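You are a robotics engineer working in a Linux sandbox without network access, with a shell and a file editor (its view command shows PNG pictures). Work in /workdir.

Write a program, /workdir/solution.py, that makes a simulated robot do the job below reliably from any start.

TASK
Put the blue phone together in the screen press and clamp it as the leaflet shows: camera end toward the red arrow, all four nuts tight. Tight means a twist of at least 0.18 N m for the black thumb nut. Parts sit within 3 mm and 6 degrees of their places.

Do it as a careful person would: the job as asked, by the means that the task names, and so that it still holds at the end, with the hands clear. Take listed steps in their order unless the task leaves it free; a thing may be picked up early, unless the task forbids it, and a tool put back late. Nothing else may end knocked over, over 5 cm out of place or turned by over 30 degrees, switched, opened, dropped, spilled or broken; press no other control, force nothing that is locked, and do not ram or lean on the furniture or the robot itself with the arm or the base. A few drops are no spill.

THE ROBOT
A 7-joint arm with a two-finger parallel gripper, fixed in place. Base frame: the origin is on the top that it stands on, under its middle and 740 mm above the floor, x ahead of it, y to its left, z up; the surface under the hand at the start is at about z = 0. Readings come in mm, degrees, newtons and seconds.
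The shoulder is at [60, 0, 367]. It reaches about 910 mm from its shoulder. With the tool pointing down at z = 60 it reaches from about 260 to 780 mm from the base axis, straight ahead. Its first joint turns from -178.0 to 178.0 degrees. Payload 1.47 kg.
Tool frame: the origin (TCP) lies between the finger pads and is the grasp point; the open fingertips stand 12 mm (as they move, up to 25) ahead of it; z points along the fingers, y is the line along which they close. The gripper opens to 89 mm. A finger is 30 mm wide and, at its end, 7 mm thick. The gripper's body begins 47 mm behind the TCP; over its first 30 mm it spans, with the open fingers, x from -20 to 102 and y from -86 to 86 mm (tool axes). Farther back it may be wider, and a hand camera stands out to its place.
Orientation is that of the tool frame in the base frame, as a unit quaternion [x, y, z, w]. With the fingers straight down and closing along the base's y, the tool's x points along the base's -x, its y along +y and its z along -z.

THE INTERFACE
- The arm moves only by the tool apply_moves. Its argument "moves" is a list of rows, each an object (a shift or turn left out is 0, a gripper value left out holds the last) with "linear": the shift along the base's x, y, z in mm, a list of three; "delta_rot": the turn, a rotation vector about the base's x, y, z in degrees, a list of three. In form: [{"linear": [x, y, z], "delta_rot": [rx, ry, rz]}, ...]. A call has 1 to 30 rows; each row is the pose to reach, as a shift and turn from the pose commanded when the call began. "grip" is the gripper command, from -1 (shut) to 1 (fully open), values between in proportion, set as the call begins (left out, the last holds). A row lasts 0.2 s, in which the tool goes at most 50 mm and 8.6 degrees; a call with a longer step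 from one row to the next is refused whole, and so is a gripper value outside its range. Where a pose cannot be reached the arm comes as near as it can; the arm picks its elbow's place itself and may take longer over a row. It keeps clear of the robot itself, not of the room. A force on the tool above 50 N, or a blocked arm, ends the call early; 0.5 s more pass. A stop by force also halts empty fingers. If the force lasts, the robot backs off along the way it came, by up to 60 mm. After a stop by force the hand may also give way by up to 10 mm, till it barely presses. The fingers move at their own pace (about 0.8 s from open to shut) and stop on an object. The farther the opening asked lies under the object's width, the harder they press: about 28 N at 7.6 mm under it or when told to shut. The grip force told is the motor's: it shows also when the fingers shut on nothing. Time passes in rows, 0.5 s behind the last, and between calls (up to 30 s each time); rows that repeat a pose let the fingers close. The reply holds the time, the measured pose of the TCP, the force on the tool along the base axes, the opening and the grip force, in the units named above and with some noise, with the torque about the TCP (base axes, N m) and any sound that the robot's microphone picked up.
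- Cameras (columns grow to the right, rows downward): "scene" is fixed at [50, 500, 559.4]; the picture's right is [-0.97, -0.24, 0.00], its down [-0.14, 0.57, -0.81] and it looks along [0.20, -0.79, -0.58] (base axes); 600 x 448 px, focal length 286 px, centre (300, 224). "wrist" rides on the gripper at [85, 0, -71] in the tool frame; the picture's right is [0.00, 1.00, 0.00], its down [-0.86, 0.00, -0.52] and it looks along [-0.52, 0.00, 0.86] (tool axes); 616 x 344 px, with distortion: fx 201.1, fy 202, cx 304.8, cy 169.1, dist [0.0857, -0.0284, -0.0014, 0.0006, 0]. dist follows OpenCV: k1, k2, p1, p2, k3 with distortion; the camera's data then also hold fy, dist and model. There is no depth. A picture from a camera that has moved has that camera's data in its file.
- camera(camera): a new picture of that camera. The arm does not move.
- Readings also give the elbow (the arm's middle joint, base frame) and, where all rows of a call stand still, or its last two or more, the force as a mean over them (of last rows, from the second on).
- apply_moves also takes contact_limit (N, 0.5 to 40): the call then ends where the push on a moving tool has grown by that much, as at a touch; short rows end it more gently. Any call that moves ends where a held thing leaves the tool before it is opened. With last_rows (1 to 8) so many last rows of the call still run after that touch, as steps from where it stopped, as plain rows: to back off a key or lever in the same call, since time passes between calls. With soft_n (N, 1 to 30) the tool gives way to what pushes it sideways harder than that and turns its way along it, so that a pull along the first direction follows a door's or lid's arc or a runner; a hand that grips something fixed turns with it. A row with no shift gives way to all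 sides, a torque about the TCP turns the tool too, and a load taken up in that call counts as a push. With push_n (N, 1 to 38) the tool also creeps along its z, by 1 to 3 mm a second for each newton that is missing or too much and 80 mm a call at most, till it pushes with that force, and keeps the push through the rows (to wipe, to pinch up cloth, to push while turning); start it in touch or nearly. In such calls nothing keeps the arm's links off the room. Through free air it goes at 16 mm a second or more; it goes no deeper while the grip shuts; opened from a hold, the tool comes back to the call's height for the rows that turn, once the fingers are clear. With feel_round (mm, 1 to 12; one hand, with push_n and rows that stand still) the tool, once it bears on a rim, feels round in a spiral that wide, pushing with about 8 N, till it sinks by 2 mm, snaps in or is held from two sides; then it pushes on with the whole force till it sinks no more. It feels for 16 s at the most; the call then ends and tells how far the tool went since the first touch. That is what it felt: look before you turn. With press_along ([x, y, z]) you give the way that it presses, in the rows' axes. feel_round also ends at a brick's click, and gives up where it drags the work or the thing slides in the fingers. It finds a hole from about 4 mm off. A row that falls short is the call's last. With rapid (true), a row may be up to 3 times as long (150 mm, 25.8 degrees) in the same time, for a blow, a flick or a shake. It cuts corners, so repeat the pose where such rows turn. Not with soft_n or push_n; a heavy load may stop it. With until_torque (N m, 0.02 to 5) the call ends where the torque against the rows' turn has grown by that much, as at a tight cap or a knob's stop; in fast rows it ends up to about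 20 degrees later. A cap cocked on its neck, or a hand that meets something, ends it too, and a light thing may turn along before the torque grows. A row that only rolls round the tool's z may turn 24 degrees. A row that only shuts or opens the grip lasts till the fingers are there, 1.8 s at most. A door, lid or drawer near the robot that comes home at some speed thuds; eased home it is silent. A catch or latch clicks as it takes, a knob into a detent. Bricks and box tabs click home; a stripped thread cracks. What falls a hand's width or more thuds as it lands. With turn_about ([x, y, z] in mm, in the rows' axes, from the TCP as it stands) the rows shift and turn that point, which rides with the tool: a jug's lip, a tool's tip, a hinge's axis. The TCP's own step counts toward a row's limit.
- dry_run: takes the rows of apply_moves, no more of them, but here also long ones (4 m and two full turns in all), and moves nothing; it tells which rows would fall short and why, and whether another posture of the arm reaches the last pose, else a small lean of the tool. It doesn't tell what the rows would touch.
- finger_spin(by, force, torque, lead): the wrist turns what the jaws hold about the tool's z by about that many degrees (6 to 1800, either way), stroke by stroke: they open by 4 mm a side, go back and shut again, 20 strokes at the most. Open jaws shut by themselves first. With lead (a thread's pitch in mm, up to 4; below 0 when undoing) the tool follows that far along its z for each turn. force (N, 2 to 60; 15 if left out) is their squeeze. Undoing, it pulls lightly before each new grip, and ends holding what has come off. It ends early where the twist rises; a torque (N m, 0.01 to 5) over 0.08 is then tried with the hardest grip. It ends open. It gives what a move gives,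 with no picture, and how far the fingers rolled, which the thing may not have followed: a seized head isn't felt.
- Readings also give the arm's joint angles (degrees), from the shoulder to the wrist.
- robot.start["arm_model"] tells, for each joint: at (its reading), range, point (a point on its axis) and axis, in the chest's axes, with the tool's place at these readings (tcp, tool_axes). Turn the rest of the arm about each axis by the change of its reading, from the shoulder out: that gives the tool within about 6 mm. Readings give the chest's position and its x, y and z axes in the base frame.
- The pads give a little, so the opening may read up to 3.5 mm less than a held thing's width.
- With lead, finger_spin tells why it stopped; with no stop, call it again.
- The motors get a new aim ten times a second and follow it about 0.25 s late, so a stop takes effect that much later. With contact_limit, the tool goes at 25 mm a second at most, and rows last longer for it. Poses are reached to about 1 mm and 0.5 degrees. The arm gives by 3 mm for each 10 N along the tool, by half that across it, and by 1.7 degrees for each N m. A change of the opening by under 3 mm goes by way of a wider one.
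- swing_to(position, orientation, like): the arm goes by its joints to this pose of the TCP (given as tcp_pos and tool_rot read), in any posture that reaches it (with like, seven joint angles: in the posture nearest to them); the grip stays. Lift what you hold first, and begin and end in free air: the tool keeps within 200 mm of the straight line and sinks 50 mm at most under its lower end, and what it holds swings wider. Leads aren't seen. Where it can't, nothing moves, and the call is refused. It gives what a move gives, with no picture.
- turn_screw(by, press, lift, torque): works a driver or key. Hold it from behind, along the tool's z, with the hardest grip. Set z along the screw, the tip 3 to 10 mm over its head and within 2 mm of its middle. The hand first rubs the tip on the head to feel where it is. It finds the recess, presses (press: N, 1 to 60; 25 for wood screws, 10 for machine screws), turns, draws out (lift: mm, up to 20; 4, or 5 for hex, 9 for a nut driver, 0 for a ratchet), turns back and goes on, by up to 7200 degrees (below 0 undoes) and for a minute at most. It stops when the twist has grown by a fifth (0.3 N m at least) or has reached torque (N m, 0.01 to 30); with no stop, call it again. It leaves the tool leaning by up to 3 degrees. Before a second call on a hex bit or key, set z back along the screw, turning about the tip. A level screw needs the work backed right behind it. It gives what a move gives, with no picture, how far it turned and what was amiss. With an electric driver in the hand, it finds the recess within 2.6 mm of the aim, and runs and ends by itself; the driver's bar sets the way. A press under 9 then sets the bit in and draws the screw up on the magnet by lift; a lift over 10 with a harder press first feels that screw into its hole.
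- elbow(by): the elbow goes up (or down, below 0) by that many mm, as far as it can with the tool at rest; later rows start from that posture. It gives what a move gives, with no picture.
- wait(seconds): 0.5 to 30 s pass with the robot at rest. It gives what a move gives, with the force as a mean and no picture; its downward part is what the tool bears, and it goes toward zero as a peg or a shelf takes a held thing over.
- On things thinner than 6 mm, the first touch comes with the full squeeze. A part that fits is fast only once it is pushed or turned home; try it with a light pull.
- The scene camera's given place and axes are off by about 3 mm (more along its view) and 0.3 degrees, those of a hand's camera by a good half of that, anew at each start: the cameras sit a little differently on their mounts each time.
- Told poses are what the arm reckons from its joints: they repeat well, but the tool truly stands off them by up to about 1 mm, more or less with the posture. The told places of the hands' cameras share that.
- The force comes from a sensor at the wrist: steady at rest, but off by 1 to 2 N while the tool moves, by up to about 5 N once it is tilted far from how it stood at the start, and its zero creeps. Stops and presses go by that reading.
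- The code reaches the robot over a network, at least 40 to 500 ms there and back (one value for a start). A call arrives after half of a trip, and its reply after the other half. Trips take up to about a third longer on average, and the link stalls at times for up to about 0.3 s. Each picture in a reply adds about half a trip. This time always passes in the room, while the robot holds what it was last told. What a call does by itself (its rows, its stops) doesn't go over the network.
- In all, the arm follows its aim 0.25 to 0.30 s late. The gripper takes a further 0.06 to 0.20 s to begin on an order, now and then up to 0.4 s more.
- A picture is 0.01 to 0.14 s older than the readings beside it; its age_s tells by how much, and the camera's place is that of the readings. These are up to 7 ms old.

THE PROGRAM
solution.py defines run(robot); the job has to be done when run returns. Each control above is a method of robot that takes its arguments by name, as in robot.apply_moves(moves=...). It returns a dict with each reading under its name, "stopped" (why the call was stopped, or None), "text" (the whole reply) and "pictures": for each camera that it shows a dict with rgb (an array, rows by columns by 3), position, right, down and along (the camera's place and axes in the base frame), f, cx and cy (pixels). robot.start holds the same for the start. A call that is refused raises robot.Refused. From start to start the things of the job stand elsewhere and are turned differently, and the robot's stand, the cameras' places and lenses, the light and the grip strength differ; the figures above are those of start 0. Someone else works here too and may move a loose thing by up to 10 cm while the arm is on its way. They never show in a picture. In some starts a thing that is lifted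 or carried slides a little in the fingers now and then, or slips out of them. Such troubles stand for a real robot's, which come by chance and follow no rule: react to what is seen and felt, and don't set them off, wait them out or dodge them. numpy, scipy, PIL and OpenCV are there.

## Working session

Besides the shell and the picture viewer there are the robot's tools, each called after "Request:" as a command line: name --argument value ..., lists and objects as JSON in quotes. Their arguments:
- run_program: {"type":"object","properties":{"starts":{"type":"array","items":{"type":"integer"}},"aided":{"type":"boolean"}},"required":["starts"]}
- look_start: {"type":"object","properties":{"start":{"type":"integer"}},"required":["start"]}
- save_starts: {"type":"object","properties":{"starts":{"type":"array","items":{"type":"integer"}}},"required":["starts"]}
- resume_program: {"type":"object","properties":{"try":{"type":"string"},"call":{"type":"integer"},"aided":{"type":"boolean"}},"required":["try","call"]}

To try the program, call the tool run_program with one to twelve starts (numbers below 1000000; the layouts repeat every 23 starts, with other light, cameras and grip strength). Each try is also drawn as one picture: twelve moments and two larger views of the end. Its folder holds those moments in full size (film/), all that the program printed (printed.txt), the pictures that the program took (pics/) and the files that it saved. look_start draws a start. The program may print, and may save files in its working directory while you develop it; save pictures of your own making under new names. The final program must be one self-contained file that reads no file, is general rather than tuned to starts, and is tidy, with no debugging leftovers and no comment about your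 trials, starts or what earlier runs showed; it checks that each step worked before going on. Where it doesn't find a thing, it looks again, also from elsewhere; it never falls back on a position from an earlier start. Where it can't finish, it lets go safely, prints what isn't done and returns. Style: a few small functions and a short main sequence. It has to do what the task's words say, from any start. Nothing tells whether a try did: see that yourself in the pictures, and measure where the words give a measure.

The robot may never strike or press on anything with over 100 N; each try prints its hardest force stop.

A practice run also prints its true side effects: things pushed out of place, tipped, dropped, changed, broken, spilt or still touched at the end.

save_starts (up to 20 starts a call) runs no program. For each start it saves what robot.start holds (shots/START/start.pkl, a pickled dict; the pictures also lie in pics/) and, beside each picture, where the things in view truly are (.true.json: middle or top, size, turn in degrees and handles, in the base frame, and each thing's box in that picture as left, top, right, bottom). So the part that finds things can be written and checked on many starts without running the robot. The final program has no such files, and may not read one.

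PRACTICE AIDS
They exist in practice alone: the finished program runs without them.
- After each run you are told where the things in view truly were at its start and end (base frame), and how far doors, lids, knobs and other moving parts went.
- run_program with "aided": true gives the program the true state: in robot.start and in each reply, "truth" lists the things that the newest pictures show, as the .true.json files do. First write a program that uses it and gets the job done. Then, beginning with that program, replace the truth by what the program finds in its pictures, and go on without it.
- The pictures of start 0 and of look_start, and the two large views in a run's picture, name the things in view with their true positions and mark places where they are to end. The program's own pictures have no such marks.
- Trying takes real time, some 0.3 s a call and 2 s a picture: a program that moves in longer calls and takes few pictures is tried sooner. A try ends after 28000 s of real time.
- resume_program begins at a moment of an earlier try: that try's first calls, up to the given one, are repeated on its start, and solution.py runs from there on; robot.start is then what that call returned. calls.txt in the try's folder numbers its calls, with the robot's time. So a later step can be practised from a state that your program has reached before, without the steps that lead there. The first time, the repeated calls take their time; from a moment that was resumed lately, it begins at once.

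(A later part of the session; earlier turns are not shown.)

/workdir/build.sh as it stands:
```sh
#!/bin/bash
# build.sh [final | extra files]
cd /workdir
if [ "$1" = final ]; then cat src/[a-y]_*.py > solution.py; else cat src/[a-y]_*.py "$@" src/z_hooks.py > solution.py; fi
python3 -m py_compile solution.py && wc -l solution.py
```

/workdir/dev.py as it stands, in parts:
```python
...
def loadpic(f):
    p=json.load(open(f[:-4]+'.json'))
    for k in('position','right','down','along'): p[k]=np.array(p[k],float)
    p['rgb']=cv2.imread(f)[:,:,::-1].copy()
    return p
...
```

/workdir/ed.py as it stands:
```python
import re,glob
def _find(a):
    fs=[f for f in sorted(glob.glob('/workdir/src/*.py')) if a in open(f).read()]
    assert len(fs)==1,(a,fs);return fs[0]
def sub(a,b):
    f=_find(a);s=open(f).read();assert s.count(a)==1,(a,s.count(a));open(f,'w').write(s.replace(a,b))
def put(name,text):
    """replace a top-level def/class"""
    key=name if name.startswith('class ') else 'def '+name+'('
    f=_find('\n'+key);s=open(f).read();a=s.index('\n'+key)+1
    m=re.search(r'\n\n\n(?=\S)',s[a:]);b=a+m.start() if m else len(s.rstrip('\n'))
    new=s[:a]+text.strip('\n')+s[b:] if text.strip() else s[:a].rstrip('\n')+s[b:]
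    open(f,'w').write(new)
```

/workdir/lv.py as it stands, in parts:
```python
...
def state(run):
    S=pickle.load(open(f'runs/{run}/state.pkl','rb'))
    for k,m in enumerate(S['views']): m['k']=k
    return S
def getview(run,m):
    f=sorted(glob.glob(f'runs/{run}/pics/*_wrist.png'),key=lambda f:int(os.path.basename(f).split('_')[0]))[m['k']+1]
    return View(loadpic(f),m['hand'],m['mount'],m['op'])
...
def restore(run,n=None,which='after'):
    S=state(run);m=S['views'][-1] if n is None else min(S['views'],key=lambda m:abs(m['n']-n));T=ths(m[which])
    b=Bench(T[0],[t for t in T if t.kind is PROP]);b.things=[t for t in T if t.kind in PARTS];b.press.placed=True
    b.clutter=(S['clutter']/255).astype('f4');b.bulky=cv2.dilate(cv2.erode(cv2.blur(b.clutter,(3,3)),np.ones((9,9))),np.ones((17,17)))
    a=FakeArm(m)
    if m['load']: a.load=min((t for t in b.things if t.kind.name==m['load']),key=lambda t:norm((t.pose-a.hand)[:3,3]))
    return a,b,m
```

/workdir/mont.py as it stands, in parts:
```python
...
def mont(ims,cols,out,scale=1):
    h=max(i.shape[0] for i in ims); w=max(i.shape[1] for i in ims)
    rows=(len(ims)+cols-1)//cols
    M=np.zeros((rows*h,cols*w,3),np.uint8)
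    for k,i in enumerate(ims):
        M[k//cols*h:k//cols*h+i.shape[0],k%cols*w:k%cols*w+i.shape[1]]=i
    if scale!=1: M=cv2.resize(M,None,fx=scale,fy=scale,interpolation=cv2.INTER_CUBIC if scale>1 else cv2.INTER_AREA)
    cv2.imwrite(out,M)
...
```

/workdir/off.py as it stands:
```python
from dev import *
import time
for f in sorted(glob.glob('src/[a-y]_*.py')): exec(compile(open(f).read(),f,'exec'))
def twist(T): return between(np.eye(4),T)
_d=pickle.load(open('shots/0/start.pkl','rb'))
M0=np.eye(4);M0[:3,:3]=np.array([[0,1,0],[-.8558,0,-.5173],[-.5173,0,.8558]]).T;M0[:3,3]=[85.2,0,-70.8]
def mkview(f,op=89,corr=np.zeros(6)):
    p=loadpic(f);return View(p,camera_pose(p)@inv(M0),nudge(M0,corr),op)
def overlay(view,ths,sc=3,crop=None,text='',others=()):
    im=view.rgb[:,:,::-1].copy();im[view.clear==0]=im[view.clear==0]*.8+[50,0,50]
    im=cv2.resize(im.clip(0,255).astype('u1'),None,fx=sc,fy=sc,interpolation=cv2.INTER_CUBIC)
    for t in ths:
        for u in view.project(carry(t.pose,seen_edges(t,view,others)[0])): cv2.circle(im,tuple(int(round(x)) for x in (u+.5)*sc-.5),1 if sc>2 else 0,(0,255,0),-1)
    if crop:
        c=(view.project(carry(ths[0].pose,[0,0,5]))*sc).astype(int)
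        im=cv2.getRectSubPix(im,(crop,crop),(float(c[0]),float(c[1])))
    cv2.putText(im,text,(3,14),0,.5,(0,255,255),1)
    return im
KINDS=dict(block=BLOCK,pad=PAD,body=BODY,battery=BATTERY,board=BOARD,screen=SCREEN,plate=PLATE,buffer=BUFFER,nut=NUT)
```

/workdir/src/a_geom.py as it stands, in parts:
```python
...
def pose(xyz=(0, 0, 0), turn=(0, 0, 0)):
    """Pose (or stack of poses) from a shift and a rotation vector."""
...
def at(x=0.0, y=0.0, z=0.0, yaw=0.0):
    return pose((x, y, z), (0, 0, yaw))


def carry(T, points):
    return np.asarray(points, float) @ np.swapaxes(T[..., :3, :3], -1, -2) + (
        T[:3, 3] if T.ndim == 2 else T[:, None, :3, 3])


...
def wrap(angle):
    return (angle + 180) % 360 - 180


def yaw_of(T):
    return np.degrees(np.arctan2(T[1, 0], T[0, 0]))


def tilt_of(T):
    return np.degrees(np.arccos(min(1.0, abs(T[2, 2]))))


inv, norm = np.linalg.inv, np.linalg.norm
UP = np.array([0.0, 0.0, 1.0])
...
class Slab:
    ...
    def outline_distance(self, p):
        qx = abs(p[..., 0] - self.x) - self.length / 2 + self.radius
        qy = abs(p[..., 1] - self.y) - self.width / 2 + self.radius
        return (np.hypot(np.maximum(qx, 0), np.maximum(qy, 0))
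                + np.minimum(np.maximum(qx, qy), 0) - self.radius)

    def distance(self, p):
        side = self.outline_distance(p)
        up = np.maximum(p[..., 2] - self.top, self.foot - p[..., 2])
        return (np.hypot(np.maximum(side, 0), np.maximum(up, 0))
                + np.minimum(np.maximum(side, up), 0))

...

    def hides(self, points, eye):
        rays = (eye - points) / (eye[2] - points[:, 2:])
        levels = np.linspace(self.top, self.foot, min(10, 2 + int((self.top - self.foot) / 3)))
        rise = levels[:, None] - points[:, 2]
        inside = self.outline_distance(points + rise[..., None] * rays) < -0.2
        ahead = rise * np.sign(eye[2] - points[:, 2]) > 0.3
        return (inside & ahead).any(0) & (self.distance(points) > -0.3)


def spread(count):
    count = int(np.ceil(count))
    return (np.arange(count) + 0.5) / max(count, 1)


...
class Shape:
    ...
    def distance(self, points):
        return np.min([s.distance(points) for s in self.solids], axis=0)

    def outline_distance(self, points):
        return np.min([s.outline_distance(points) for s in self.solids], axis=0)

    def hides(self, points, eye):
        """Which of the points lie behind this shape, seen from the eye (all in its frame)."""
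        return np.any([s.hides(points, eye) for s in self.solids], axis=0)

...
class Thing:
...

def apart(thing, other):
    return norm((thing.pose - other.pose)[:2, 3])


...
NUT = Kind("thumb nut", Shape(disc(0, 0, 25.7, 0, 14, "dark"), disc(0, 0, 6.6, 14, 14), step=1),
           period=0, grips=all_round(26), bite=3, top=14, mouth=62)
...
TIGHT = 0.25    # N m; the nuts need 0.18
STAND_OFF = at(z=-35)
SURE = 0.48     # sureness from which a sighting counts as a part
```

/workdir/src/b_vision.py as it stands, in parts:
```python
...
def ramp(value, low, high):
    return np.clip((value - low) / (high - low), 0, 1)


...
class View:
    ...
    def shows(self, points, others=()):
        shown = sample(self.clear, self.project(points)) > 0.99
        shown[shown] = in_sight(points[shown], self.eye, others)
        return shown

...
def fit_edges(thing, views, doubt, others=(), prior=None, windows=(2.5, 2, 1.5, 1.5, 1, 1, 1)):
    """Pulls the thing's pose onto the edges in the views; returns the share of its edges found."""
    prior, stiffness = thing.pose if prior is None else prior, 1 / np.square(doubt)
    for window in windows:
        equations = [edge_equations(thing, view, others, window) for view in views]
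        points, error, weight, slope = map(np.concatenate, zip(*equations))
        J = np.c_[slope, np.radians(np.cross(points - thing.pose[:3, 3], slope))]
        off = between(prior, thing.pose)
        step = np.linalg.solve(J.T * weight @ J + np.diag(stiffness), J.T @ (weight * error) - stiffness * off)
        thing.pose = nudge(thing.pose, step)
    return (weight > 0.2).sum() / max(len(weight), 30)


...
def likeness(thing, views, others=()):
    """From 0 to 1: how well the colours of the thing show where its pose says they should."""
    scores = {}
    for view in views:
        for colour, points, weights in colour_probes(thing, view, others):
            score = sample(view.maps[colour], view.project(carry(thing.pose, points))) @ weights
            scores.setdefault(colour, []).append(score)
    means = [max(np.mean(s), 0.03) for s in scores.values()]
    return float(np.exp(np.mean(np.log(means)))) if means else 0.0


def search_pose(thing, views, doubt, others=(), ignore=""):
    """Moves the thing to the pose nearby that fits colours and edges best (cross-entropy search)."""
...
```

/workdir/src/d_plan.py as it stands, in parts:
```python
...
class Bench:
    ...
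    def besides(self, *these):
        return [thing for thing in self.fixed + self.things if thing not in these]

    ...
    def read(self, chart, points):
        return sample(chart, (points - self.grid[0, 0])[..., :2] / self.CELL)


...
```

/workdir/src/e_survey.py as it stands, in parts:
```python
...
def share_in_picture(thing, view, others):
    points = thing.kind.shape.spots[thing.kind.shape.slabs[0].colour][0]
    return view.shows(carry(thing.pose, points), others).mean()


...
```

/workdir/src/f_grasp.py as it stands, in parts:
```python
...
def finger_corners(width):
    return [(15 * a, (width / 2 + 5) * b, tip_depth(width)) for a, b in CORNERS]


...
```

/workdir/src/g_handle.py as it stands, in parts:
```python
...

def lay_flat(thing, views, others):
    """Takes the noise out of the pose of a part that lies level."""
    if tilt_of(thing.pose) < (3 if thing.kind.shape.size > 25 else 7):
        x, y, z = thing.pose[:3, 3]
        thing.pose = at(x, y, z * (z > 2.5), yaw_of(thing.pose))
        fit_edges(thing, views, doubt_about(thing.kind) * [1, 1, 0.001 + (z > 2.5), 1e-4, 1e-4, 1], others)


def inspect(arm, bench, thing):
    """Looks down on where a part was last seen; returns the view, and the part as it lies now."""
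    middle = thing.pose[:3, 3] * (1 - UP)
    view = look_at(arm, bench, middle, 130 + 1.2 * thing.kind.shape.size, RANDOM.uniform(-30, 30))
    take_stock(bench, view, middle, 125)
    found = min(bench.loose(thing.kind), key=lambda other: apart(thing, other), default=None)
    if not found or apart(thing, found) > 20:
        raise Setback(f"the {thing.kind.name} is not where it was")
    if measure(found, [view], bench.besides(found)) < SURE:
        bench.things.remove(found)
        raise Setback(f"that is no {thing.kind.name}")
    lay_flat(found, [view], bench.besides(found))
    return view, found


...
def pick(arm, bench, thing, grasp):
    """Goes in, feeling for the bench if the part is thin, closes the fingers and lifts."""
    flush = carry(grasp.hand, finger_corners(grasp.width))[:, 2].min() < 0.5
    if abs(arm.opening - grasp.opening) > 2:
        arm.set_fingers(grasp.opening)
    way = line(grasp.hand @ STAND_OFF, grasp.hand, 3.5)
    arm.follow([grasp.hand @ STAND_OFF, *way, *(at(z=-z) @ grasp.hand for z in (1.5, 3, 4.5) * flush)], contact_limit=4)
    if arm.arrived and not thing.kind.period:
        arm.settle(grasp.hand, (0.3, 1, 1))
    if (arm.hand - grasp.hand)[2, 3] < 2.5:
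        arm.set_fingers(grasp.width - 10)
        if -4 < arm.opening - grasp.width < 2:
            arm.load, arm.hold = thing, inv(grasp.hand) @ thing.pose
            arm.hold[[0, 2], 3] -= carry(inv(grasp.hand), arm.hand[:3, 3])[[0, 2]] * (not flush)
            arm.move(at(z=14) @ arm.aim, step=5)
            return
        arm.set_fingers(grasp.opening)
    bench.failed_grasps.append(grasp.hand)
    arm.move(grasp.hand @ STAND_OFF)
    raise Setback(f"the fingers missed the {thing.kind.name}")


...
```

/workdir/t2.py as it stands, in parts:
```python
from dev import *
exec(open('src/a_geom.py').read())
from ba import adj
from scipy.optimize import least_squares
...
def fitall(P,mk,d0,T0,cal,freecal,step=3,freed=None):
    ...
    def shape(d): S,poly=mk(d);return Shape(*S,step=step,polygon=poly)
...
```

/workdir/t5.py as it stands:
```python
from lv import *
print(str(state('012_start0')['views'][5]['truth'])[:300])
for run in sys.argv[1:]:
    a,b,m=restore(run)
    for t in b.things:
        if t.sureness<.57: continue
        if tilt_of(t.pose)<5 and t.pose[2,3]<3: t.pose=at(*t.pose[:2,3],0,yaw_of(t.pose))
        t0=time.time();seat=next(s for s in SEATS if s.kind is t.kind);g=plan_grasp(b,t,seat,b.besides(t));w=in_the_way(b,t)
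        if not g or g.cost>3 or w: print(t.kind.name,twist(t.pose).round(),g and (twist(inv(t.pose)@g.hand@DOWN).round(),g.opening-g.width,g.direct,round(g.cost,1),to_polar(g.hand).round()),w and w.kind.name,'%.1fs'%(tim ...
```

```bash
cd /workdir && sed -i 's/^print(str.*//; s/    for t in b.things:/    b.things.append(Thing(BODY,b.press.pose@at(z=20),placed=True))\n    for t in b.things:/; s/g.opening-g.width,g.direct,round(g.cost,1),to_polar(g.hand).round())/int(g.opening-g.width),g.direct,round(float(g.cost),1),to_polar(g.hand).astype(int).tolist())/; s/@DOWN).round()/@DOWN).astype(int).tolist()/' t5.py && python3 t5.py 012_start0 012_start5 012_start11 | grep -v block; ./build.sh
```

```text
thumb nut [154. 119.  -4.  -8. -12.  -1.] None None 2.7s
thumb nut [ 874. -160.    0.    0.    0.   -0.] ([-10, 0, 29, 0, -40, 0], 12, False, 9.3, [818, -11, 29, 14, -39, 9]) None 0.2s
main board [ 768. -262.    5.   17.   19.  -53.] ([-14, 0, 19, 0, -36, 0], 12, False, 8.6, [749, -20, 28, -35, -13, -1]) None 0.1s
thumb nut [ 804. -185.   -5.    9.   -2.   -1.] ([-1, 4, 35, -12, -21, -59], 12, False, 9.4, [764, -14, 30, -49, -15, -9]) None 1.0s
phone body [ 573. -293.   -2.    5.    1.   49.] ([48, 0, 26, 0, 0, 0], 12, True, 10.7, [603, -25, 25, 74, 4, 2]) None 2.2s
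thumb nut [ 617. -429.   -7.    6.    2.    0.] ([-1, 3, 33, -5, -6, -74], 12, False, 5.8, [703, -37, 26, -37, -1, 0]) None 0.9s
press pad [399. 100.  -3.   6.   0.  47.] None None 2.8s
main board [ 777. -222.    1.  -11.    7.  -37.] ([-2, -16, 26, 22, -33, 88], 12, False, 20.7, [746, -17, 29, 75, -10, 21]) None 0.3s
thumb nut [ 744. -121.   -7.   12.    5.   -0.] ([-3, 5, 32, -12, 7, 119], 12, False, 6.2, [694, -10, 26, 129, 0, 1]) None 1.2s
thumb nut [ 757. -316.    0.    0.    0.    0.] ([-5, 3, 29, -4, -15, -29], 12, False, 6.6, [758, -24, 29, -5, -15, -1]) None 0.5s
phone body [ 478. -424.    0.    0.    0.  -59.] ([-44, 0, 22, 0, 0, 0], 12, True, 2.7, [552, -44, 22, -14, 0, 0]) touch screen 0.1s
thumb nut [ 855. -193.   -5.    6.   -4.    0.] ([-2, 1, 37, -4, -31, -14], 12, False, 15.1, [813, -13, 31, -1, -34, 6]) None 0.5s
main board [ 427. -603.   -2.    7.   -5.  -79.] ([0, 3, 26, -6, 6, 89], 12, False, 13.9, [705, -58, 24, 69, 0, 0]) None 0.5s
thumb nut [ 620. -600.    2.   11.  -11.    0.] None None 0.5s
1427 solution.py
```

Request:
run_program --starts '[0,3,11]' --aided true

```text
start 0: the program ran to its end; ended at 497 s after 208 calls; force stops 0; side effects: none; picture: runs/013_start0/film.png
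truly, at the start (base frame, mm): cream corner block middle [431.0, 74.0, 11.0], turned 61.0 degrees; cream corner block middle [474.0, 261.0, 11.0], turned -175.0 degrees; cream corner block middle [461.0, 120.0, 11.0], turned -156.0 degrees; cream corner block middle [539.0, 235.0, 11.0], turned -149.0 degrees; red press pad middle [323.0, -252.0, 4.0], turned 44.0 degrees; red press pad middle [369.0, -16.0, 4.0], turned -145.0 degrees; blue phone body middle [574.0, -293.0, 4.0], turned 50.0 degrees; small main board middle [769.0, -262.0, 7.0], turned -54.0 degrees; slim black battery middle [668.0, -218.0, 2.0], turned -36.0 degrees; white touch screen middle [670.0, -330.0, 10.0], turned 45.0 degrees; clear press plate middle [592.0, -35.0, 16.0], turned -58.0 degrees; yellow buffer middle [483.0, 50.0, 5.0], turned -89.0 degrees; yellow buffer middle [519.0, 125.0, 5.0], turned -112.0 degrees; yellow buffer middle [435.0, 173.0, 5.0], turned -120.0 degrees; yellow buffer middle [382.0, 113.0, 5.0], turned -13.0 degrees; black thumb nut middle [717.0, -116.0, 7.0], turned -140.0 degrees
truly, at the end (base frame, mm): cream corner block middle [431.0, 74.0, 11.0], turned 61.0 degrees; cream corner block middle [474.0, 261.0, 11.0], turned -175.0 degrees; cream corner block middle [461.0, 120.0, 11.0], turned -156.0 degrees; cream corner block middle [539.0, 235.0, 11.0], turned -149.0 degrees; red press pad middle [323.0, -252.0, 4.0], turned 44.0 degrees; red press pad middle [369.0, -16.0, 4.0], turned -145.0 degrees; blue phone body middle [574.0, -293.0, 4.0], turned 50.0 degrees; slim black battery middle [668.0, -218.0, 2.0], turned -36.0 degrees; white touch screen middle [670.0, -330.0, 10.0], turned 45.0 degrees; clear press plate middle [592.0, -35.0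, 16.0], turned -58.0 degrees; yellow buffer middle [483.0, 50.0, 5.0], turned -89.0 degrees; yellow buffer middle [519.0, 125.0, 5.0], turned -112.0 degrees; yellow buffer middle [435.0, 173.0, 5.0], turned -120.0 degrees; yellow buffer middle [382.0, 113.0, 5.0], turned -13.0 degrees; black thumb nut middle [717.0, -116.0, 7.0], turned -140.0 degrees; black thumb nut middle [804.0, -188.0, 7.0], turned -167.0 degrees
[135] the corner block has moved
[143] the corner block has moved
[151] the corner block has moved
[159] the corner block has moved
[167] the corner block has moved
[175] the corner block has moved
[184] the corner block has moved
[192] the corner block has moved
[200] the corner block has moved
[208] the corner block has moved
Not done: corner block, corner block, corner block, corner block, press pad, phone body, battery, main board, touch screen, press pad, press plate, buffer, buffer, buffer, buffer, thumb nut, thumb nut, thumb nut, thumb nut (the corner block has moved).
calls 208 cpu 174

start 3: the program ran to its end; ended at 272 s after 115 calls; force stops 0; side effects: none; picture: runs/013_start3/film.png
truly, at the start (base frame, mm): cream corner block middle [160.0, 465.0, 11.0], turned -14.0 degrees; cream corner block middle [379.0, 465.0, 11.0], turned 105.0 degrees; cream corner block middle [524.0, 401.0, 11.0], turned -3.0 degrees; cream corner block middle [375.0, 392.0, 11.0], turned 73.0 degrees; red press pad middle [242.0, 308.0, 4.0], turned -14.0 degrees; red press pad middle [263.0, 399.0, 4.0], turned 2.0 degrees; blue phone body middle [285.0, -185.0, 4.0], turned 178.0 degrees; small main board middle [372.0, -97.0, 12.0], turned -85.0 degrees; slim black battery middle [392.0, 6.0, 10.0], turned -97.0 degrees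; white touch screen middle [231.0, -102.0, 10.0], turned 3.0 degrees; clear press plate middle [389.0, 178.0, 16.0], turned -98.0 degrees; yellow buffer middle [73.0, 448.0, 5.0], turned 87.0 degrees; yellow buffer middle [353.0, 325.0, 5.0], turned -3.0 degrees; yellow buffer middle [439.0, 405.0, 5.0], turned -12.0 degrees; yellow buffer middle [120.0, 252.0, 5.0], turned -170.0 degrees; black thumb nut middle [434.0, -66.0, 7.0], turned 144.0 degrees
truly, at the end (base frame, mm): cream corner block middle [160.0, 465.0, 11.0], turned -14.0 degrees; cream corner block middle [379.0, 465.0, 11.0], turned 105.0 degrees; cream corner block middle [524.0, 401.0, 11.0], turned -3.0 degrees; cream corner block middle [375.0, 392.0, 11.0], turned 73.0 degrees; red press pad middle [242.0, 308.0, 4.0], turned -14.0 degrees; red press pad middle [263.0, 399.0, 4.0], turned 2.0 degrees; blue phone body middle [285.0, -185.0, 4.0], turned 178.0 degrees; small main board middle [372.0, -97.0, 12.0], turned -85.0 degrees; slim black battery middle [392.0, 6.0, 10.0], turned -97.0 degrees; white touch screen middle [231.0, -102.0, 10.0], turned 3.0 degrees; clear press plate middle [389.0, 178.0, 16.0], turned -98.0 degrees; yellow buffer middle [73.0, 448.0, 5.0], turned 87.0 degrees; yellow buffer middle [353.0, 325.0, 5.0], turned -3.0 degrees; yellow buffer middle [120.0, 252.0, 5.0], turned -170.0 degrees; black thumb nut middle [292.0, 5.0, 7.0], turned 92.0 degrees; black dust cap middle [280.0, 501.0, 14.0], turned -90.0 degrees
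[115] can't multiply sequence by non-int of type 'numpy.bool'
Traceback (most recent call last):
  File "solution.py", line 1420, in run
    try: _run(_Rob(robot))
         ~~~~^^^^^^^^^^^^^
  File "solution.py", line 1349, in run
    fill(arm, bench, to_do[0])
    ~~~~^^^^^^^^^^^^^^^^^^^^^^
  File "solution.py", line 1402, in w
    try: r=f(*a,**k)
           ~^^^^^^^^
  File "solution.py", line 1334, in fill
    if try_to_fill(arm, bench, seat):
       ~~~~~~~~~~~^^^^^^^^^^^^^^^^^^
  File "solution.py", line 1402, in w
    try: r=f(*a,**k)
           ~^^^^^^^^
  File "solution.py", line 1314, in try_to_fill
    pick(arm, bench, thing, grasp)
    ~~~~^^^^^^^^^^^^^^^^^^^^^^^^^^
  File "solution.py", line 1402, in w
    try: r=f(*a,**k)
           ~^^^^^^^^
  File "solution.py", line 1190, in pick
    arm.follow([grasp.hand @ STAND_OFF, *way, *(at(z=-z) @ grasp.hand for z in (1.5, 3, 4.5) * flush)], contact_limit=4)
                                                                               ~~~~~~~~~~~~~~^~~~~~~
TypeError: can't multiply sequence by non-int of type 'numpy.bool'

calls 115 cpu 112

start 11: the program ran to its end; ended at 285 s after 128 calls; force stops 0; side effects: none; picture: runs/013_start11/film.png
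truly, at the start (base frame, mm): cream corner block middle [356.0, -68.0, 11.0], turned -139.0 degrees; cream corner block middle [428.0, -185.0, 11.0], turned -86.0 degrees; cream corner block middle [528.0, -96.0, 11.0], turned 120.0 degrees; cream corner block middle [91.0, -209.0, 11.0], turned -121.0 degrees; red press pad middle [268.0, -189.0, 4.0], turned -10.0 degrees; red press pad middle [243.0, -72.0, 4.0], turned 19.0 degrees; blue phone body middle [82.0, -484.0, 4.0], turned -162.0 degrees; small main board middle [426.0, -602.0, 3.0], turned -78.0 degrees; slim black battery middle [261.0, -518.0, 2.0], turned -79.0 degrees; white touch screen middle [240.0, -606.0, 10.0], turned -2.0 degrees; clear press plate middle [397.0, -354.0, 16.0], turned -88.0 degrees; yellow buffer middle [149.0, -380.0, 5.0], turned 36.0 degrees; yellow buffer middle [315.0, 17.0, 5.0], turned 91.0 degrees; yellow buffer middle [383.0, -126.0, 5.0], turned -124.0 degrees; yellow buffer middle [361.0, -184.0, 5.0], turned 13.0 degrees; black thumb nut middle [458.0, -488.0, 7.0], turned -88.0 degrees
truly, at the end (base frame, mm): cream corner block middle [356.0, -68.0, 11.0], turned -139.0 degrees; cream corner block middle [428.0, -185.0, 11.0], turned -86.0 degrees; cream corner block middle [528.0, -96.0, 11.0], turned 120.0 degrees; cream corner block middle [91.0, -209.0, 11.0], turned -121.0 degrees; red press pad middle [268.0, -189.0, 4.0], turned -10.0 degrees; red press pad middle [243.0, -72.0, 4.0], turned 19.0 degrees; blue phone body middle [82.0, -484.0, 4.0], turned -162.0 degrees; small main board middle [426.0, -602.0, 3.0], turned -78.0 degrees; slim black battery middle [261.0, -518.0, 2.0], turned -79.0 degrees; white touch screen middle [240.0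, -606.0, 10.0], turned -2.0 degrees; clear press plate middle [397.0, -354.0, 16.0], turned -88.0 degrees; yellow buffer middle [149.0, -380.0, 5.0], turned 36.0 degrees; yellow buffer middle [383.0, -126.0, 5.0], turned -124.0 degrees; yellow buffer middle [361.0, -184.0, 5.0], turned 13.0 degrees; black thumb nut middle [458.0, -488.0, 7.0], turned -88.0 degrees; black thumb nut middle [617.0, -601.0, 7.0], turned 7.0 degrees
[128] can't multiply sequence by non-int of type 'numpy.bool'
Traceback (most recent call last):
  File "solution.py", line 1420, in run
    try: _run(_Rob(robot))
         ~~~~^^^^^^^^^^^^^
  File "solution.py", line 1349, in run
    fill(arm, bench, to_do[0])
    ~~~~^^^^^^^^^^^^^^^^^^^^^^
  File "solution.py", line 1402, in w
    try: r=f(*a,**k)
           ~^^^^^^^^
  File "solution.py", line 1334, in fill
    if try_to_fill(arm, bench, seat):
       ~~~~~~~~~~~^^^^^^^^^^^^^^^^^^
  File "solution.py", line 1402, in w
    try: r=f(*a,**k)
           ~^^^^^^^^
  File "solution.py", line 1314, in try_to_fill
    pick(arm, bench, thing, grasp)
    ~~~~^^^^^^^^^^^^^^^^^^^^^^^^^^
  File "solution.py", line 1402, in w
    try: r=f(*a,**k)
           ~^^^^^^^^
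  File "solution.py", line 1190, in pick
    arm.follow([grasp.hand @ STAND_OFF, *way, *(at(z=-z) @ grasp.hand for z in (1.5, 3, 4.5) * flush)], contact_limit=4)
                                                                               ~~~~~~~~~~~~~~^~~~~~~
TypeError: can't multiply sequence by non-int of type 'numpy.bool'

calls 128 cpu 125
```

```bash
cd /workdir; python3 - <<'EOF'
from ed import *
sub("flush = carry(grasp.hand, finger_corners(grasp.width))[:, 2].min() < 0.5","flush = bool(carry(grasp.hand, finger_corners(grasp.width))[:, 2].min() < 0.5)")
EOF
SC=1.5 python3 lv.py 013_start0 130 135; grep -n "^\[13[0-5]\]" runs/013_start0/log.txt | grep -v plan_grasp | cut -c1-200
```

```text
115:[130]     apply_moves 21 {} 320.2 [367.5, 71.2, 65.1] F [-0.1, 0.4, 0.3] op 88.8 0.1 j7 55.4 el 628.2 
116:[131]    look (434.4,72.1,153.2 y-91.9 t18.7)
117:[131] < inspect [ block(431.1,73.2,-0.0 y61.2 t0.0)s0.96] block(430.3,75.7,-2.9 y61.8 t3.0)s0.84 cpu 3.7
118:[131] > in_the_way  block(431.1,73.2,-0.0 y61.2 t0.0)s0.96 
121:[131] < in_the_way None block(431.1,73.2,-0.0 y61.2 t0.0)s0.96 cpu 0.2
122:[131] > close_in   block(431.1,73.2,-0.0 y61.2 t0.0)s0.96 {kind=corner block place=(59.0,27.4,12.0 y0.0 t0.0) holder=press} [] 
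125:[132]     apply_moves 3 {'grip': -0.1} 326.8 [367.6, 71.3, 65.1] F [0.1, 0.4, 0.2] op 40.0 0.0 j7 55.4 el 628.2 
126:[134]     apply_moves 16 {} 331.4 [433.7, 78.8, 65.8] F [0.0, 0.2, 0.5] op 40.0 0.0 j7 -29.2 el 622.0 
127:[135]    look (473.6,153.6,136.8 y-28.3 t31.5)
128:[135] ! close_in Setback('the corner block has moved')
129:[135] ! try_to_fill Setback('the corner block has moved')
130:[135] > recover   
131:[135] < recover None cpu 0.0
132:[135] > try_to_fill   {kind=corner block place=(59.0,27.4,12.0 y0.0 t0.0) holder=press} 
143:[135] > inspect   block(431.1,73.2,-0.0 y61.2 t0.0)s0.96 
```

View /workdir/tmp/a.png

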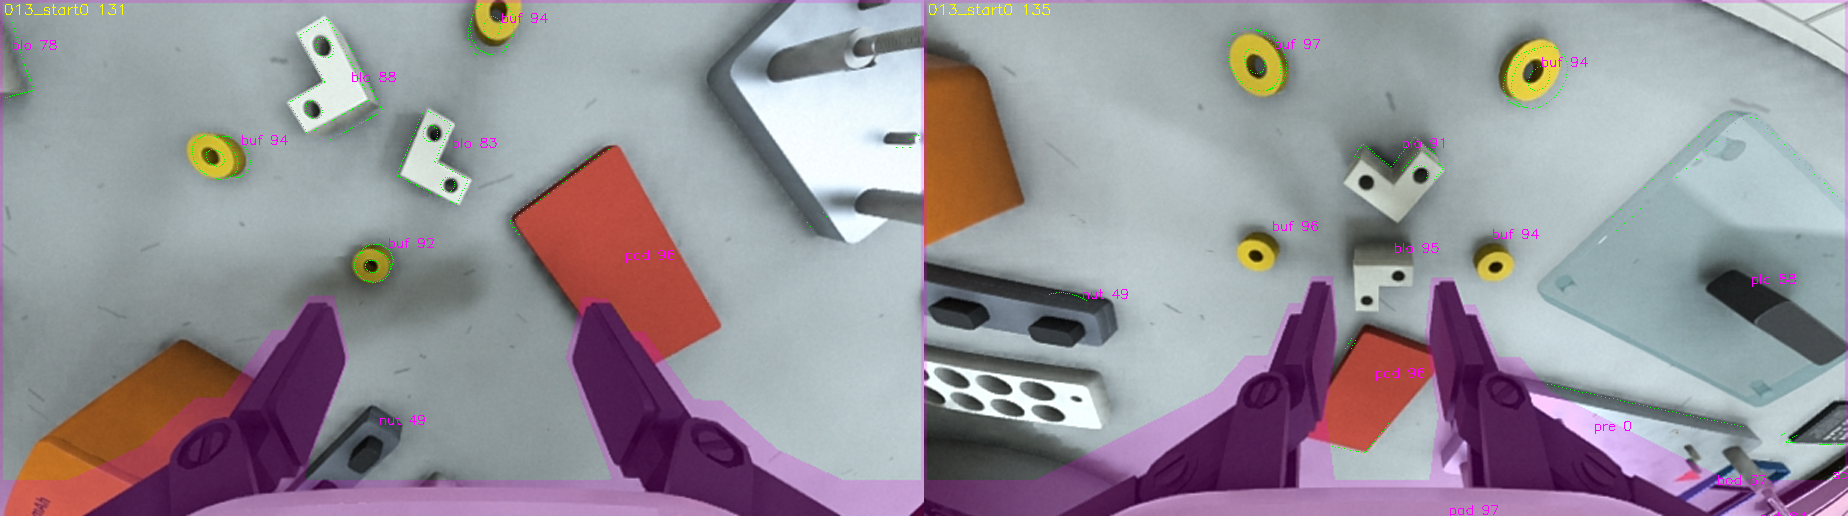

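```bash
cd /workdir && python3 - <<'EOF'
from ed import *
s=open('src/a_geom.py').read()
a=s.index("    def hides(self, points, eye):\n        rays");b=s.index("def spread")
s=s[:a]+'''    def hides(self, points, eye):
        rays = eye - points + 1e-9
        low = np.array([self.x - self.length / 2, self.y - self.width / 2, self.foot]) + 0.2
        high = np.array([self.x + self.length / 2, self.y + self.width / 2, self.top]) - 0.2
        cuts = np.array([low - points, high - points]) / rays
        enter, leave = cuts.min(0).max(1).clip(0, 1), cuts.max(0).min(1).clip(0, 1)
        inside = self.outline_distance(points + np.linspace(enter, leave, 5)[..., None] * rays) < -0.15
        return (enter < leave) & inside.any(0) & (self.distance(points) > -0.15)


'''+s[b:]
open('src/a_geom.py','w').write(s)
put('doubt_about','')
put('measure','''
def refine(thing, views, doubt, others):
    """A copy of the thing, moved within the doubt to where it fits the views best."""
    guess, doubt = copy(thing), np.array([*doubt[:5], doubt[5] if thing.kind.period else 0.01])
    search_pose(guess, views, doubt, others)
    edges = fit_edges(guess, views, doubt / 2, others, prior=thing.pose)
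    sunk = -carry(guess.pose, guess.kind.shape.rim)[:, 2].min()
    guess.sureness = np.sqrt(edges * likeness(guess, views, others)) - 0.1 * ramp(sunk, 1.5, 5)
    return guess


def measure(thing, views, others=(), level=0):
    """Turns a rough pose into an exact one, flat at that level unless the views say otherwise.

    Returns how sure that is, from 0 to 1.
    """
    top = carry(thing.pose, thing.kind.shape.slabs[0].top * UP)
    flat = at(*top[:2], level, yaw_of(thing.pose))
    best = refine(Thing(thing.kind, flat), views, LYING, others)
    for turn in thing.kind.lookalike:
        if 0.2 < best.sureness < 0.8:
            best = max(best, refine(Thing(thing.kind, flat @ at(yaw=turn)), views, LYING, others), key=sureness_of)
    for start in (best, thing):
        free = refine(start, views, LEANING, others) if start.sureness > 0.2 and best.sureness < 0.88 else best
        if free.sureness > best.sureness + 0.05:
            best = free
    thing.pose, thing.sureness = best.pose, best.sureness
    return thing.sureness
''')
sub("STAND_OFF = ","LYING, LEANING = (3, 3, 0.6, 0.1, 0.1, 5), (3, 3, 5, 10, 10, 4)     # doubts about a rough pose\nSTAND_OFF = ")
sub("def apart(","def sureness_of(thing):\n    return thing.sureness\n\n\ndef apart(")
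sub("return (weight > 0.2).sum() / max(len(weight), 30)","return ramp(weight, 0.05, 0.45).sum() / max(len(weight), 30)")
sub("means = [max(np.mean(s), 0.03) for s in scores.values()]",'means = [max(np.mean(s), 0.2 if colour == "pale" else 0.03) for colour, s in scores.items()]')
put('lay_flat','')
sub("    lay_flat(found, [view], bench.besides(found))\n","")
sub("        lay_flat(thing, views, others)\n","")
EOF
head -8 src/g_handle.py
cat > t6.py <<'EOF'
from lv import *
# accuracy of measure vs truth: t6.py kinds runs...
from collections import defaultdict
R=defaultdict(list);rng=np.random.default_rng(1);ims=[]
kinds=sys.argv[1].split(',') if sys.argv[1]!='all' else list(KINDS)
def truth_things(m):
    out=[]
    for t in m['truth'] or []:
        k=t['name'].split()[-1]
        if k in KINDS and 'centre' in t and KINDS[k].name.split()[0] in t['name']:
            th=Thing(KINDS[k],at(*t['centre'][:2],t['foot_top_z'][0],t['yaw']));th.t=t;th.k=k;out.append(th)
    return out
if __name__=='__main__':
  for run in sys.argv[2:]:
    a,b,_=restore(run)
    for m in state(run)['views'][12:40]:
        v=getview(run,m);T=truth_things(m)
        for th in T:
            ray=v.eye-th.pose[:3,3]
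            if th.k not in kinds or ray[2]/norm(ray)<.88 or share_in_picture(th,v,b.screens)<.95: continue
            g=Thing(th.kind,at(*th.pose[:2,3]+rng.normal(0,1.5,2),0,yaw_of(th.pose)+rng.normal(0,3)));t0=time.time()
            s=measure(g,[v],b.fixed+[o for o in T if o is not th])
            c=carry(g.pose,(0,0,th.t['size'][2]/2))-th.t['centre']
            R[th.k+('/' if th.t['tilt'] else '')].append([s,norm(c[:2]),c[2],abs(wrap(yaw_of(g.pose)-th.t['yaw']))*bool(th.kind.period),tilt_of(g.pose)-th.t['tilt'],time.time()-t0])
  for k,r in R.items(): r=np.array(r);print(k,len(r),'s %.2f/%.2f'%(r[:,0].min(),np.median(r[:,0])),'med',np.median(r[:,1:],0),'max',abs(r[:,1:5]).max(0),'tilted',(abs(r[:,4])>3).sum())
EOF
python3 t6.py all 013_start0 013_start3 013_start11 012_start5
```

```text
# ---------------------------------------------------------------- handling parts


def inspect(arm, bench, thing):
    """Looks down on where a part was last seen; returns the view, and the part as it lies now."""
    middle = thing.pose[:3, 3] * (1 - UP)
pad 16 s 0.85/0.96 med [ 0.6  -0.12  0.33  0.    0.1 ] max [1.04 0.19 0.81 0.01] tilted 0
buffer 44 s 0.80/0.89 med [ 0.81 -0.53  0.    0.    0.06] max [1.75 0.72 0.   0.  ] tilted 0
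block 38 s 0.70/0.85 med [ 0.73 -0.04  0.28  0.    0.23] max [1.67 0.76 1.27 3.83] tilted 2
plate 4 s 0.81/0.85 med [0.84 0.15 0.22 0.   0.28] max [1.74 0.17 0.72 0.  ] tilted 0
nut 16 s 0.60/0.80 med [ 0.99 -0.06  0.    3.45  0.14] max [ 3.02  2.77  0.   15.4 ] tilted 8
battery 7 s 0.33/0.81 med [0.98 0.47 0.21 0.   0.25] max [1.59 0.49 0.44 0.  ] tilted 0
body 8 s 0.46/0.59 med [ 1.11 -0.05  0.43  0.    0.44] max [1.67 0.13 0.81 0.  ] tilted 0
board/ 4 s 0.56/0.62 med [  1.78  -5.94   3.63 -16.5    0.36] max [ 2.68  7.54  5.43 17.  ] tilted 4
screen 3 s 0.86/0.90 med [ 1.46 -2.36  0.66  1.09  0.3 ] max [1.57 3.49 0.71 1.59] tilted 0
board 6 s 0.48/0.65 med [ 2.34 -4.26  0.62  0.    0.35] max [5.09 9.49 2.14 5.39] tilted 1
battery/ 2 s 0.66/0.73 med [ 0.92 -4.19  0.18 -9.25  0.3 ] max [ 1.07  4.51  0.24 13.1 ] tilted 2
screen/ 2 s 0.76/0.82 med [ 1.41 -4.8   0.91 -4.    0.22] max [1.78 4.8  1.4  4.  ] tilted 2
```

```bash
cd /workdir && cat > t7.py <<'EOF'
from off import *
fs=sorted(glob.glob('runs/007_start11/pics/*_wrist.png'))[9:];corr=np.array([-0.85, -0.13, -3.03, 0.01, 0.28, -0.16])
ims=[]
for n,ks,c in (('board',(10,11,12,13),(426,-602,0,-78)),('nut',(24,25,22,23),(360,-674,0,0)),('body',(0,1,2,3),(82,-484,0,-162))):
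    V=[mkview(fs[k],corr=corr) for k in ks];th=Thing(KINDS[n],at(*c));print(n,measure(th,V),twist(th.pose),likeness(th,V),fit_edges(copy(th),V,LYING))
    for v in V:
        if n=='nut' and v in V[2:]: th=Thing(NUT,at(458,-488));measure(th,V[2:])
        sc=int(np.clip(norm(v.eye-th.pose[:3,3])/th.kind.shape.size*.95,2,8));ims.append(overlay(v,[th],sc=sc,crop=400,text=n))
mont(ims,4,'tmp/a.png')
EOF
python3 t7.py
```

```text
board 0.6394501851514348 [ 426.92 -601.32   -0.68    0.01   -0.    -78.24] 0.6577059030532837 0.6292616667268739
nut 0.7500132686992483 [ 361.14 -672.57   -1.01    2.09   -0.35    0.  ] 0.9005557894706726 0.621182740111924
body 0.7627276827618383 [  82.63 -484.06   -0.44   -0.02   -0.02 -161.66] 0.8735039234161377 0.6757803868014086
```

View /workdir/tmp/a.png

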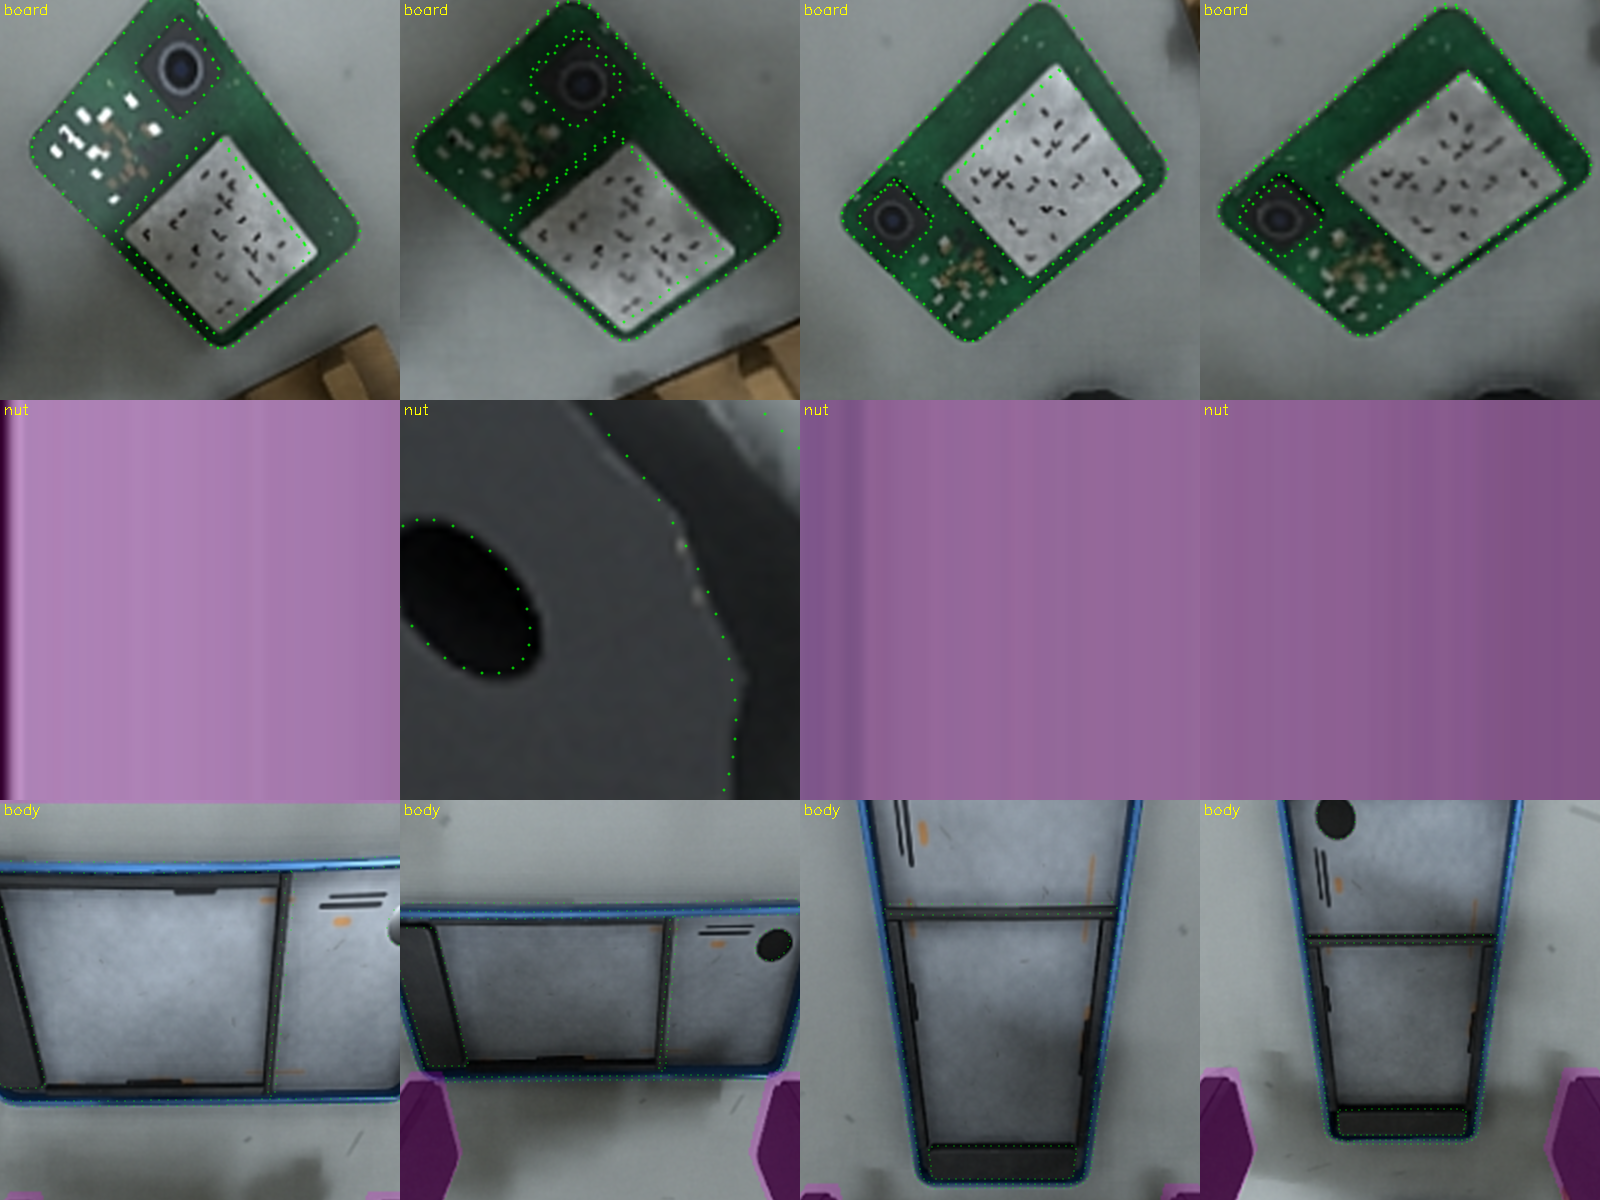

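```bash
cd /workdir && sed -i "s/^from ba import adj/from ba import adj\ndef twist(T): return between(np.eye(4),T)/" t2.py && cat > t8.py <<'EOF'
import t2
from off import *
fs=sorted(glob.glob('runs/007_start11/pics/*_wrist.png'))[9:];corr=np.array([-0.85, -0.13, -3.03, 0.01, 0.28, -0.16])
def pic(f):
    p=loadpic(f);T=mkview(f,corr=corr).pose;p.update(position=T[:3,3],right=T[:3,0],down=T[:3,1],along=T[:3,2]);return p
def go(name,c,mk,d0,free,step=1.5):
    F=[]
    for f in fs+sorted(glob.glob('runs/005_start11/pics/*_wrist.png'))[9:]:
        v=mkview(f,corr=corr);r=v.eye-c[:3]
        if norm(r)<200 and r[2]/norm(r)>.7 and v.shows(np.array([c[:3]],float))[0]: F.append(f)
    print(name,len(F));t2.fitall([pic(f) for f in F[:8]],lambda d:(mk(*d),()),d0,at(*c),[0]*8+[-.5,-.5,0,0],[0]*12,step,free)
S=t2.Slab;D=t2.disc
go('board',(426.9,-601.3,0,-78.2),lambda L,W,x,y,l,w,h,cx,cy,cl,ch:[S(0,0,L,W,4,0,1.6),S(x,y,l,w,1,1.6,h),S(cx,cy,cl,cl,1.5,1.6,ch)],[36,51,-2.6,-7.7,24.5,26.5,3.2,10,16.5,10,5],[1]*11)
go('nut',(361,-672.6,0,0),lambda a,h,b:[D(0,0,a,0,h),D(0,0,b,h,h)],[25.7,14,6.6],[1,0,1],1)
go('body',(82.6,-484,0,-161.7),lambda L,W,l,w,x,a,b,rx,rl,h,cx,cy,cd:[S(0,0,L,W,7,0,8),S(0,0,l,w,5.2,8,8),S(x,0,a,b,2,h,h),S(rx,0,rl,53,0,h,h),D(cx,cy,cd,1.2,1.2)],[120,57,116.4,53.4,-51,13,47,20.3,2,6,50,16,9.6],[1]*13)
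go('battery',(261.5,-517.5,0,-79),lambda L,W,x,y,l,w:[S(0,0,L,W,1.5,0,4.6),S(x,y,l,w,0,4.6,4.6)],[62,46,28.4,13.6,5,11],[1]*6)
go('screen',(240.5,-605.5,9,-2),lambda L,W,x,l,w,tx,tl,tw:[S(0,0,L,W,7,0,2.4),S(x,0,l,w,0,2.4,2.4),S(tx,0,tl,tw,2,2.4,2.4)],[120,57,0,93.5,51,51.5,15,18],[1]*8)
EOF
python3 t8.py 2>&1 | grep -v "^cal"
```

```text
board 9
pose [ 427.   -601.06   -0.88    0.17   -0.22  -78.21] 
dims [36.02 51.   -1.98 -8.01 23.85 25.88  5.52 10.73 16.17 10.04  5.03] med 0.16507148872430316
nut 7
pose [ 360.73 -672.56   -0.86    0.68   -0.43   -8.54] 
dims [24.99 14.    6.82] med 0.3800439818781415
body 7
pose [  82.69 -483.81   -0.58   -0.47    0.08 -161.65] 
dims [119.4   56.55 116.51  53.5  -49.86  13.46  47.72  21.15   2.05   8.24  50.61  15.59   9.81] med 0.1631867750876315
battery 7
pose [ 261.53 -517.68   -0.37    0.27   -0.03  -79.06] 
dims [61.7  45.91 28.4  13.85  5.13 10.62] med 0.13040524383344124
screen 10
pose [ 241.18 -605.07    8.81   -0.23   -0.03   -1.62] 
dims [119.61  56.59  -0.04  93.45  51.1   51.45  14.96  17.88] med 0.09724630591052105
```

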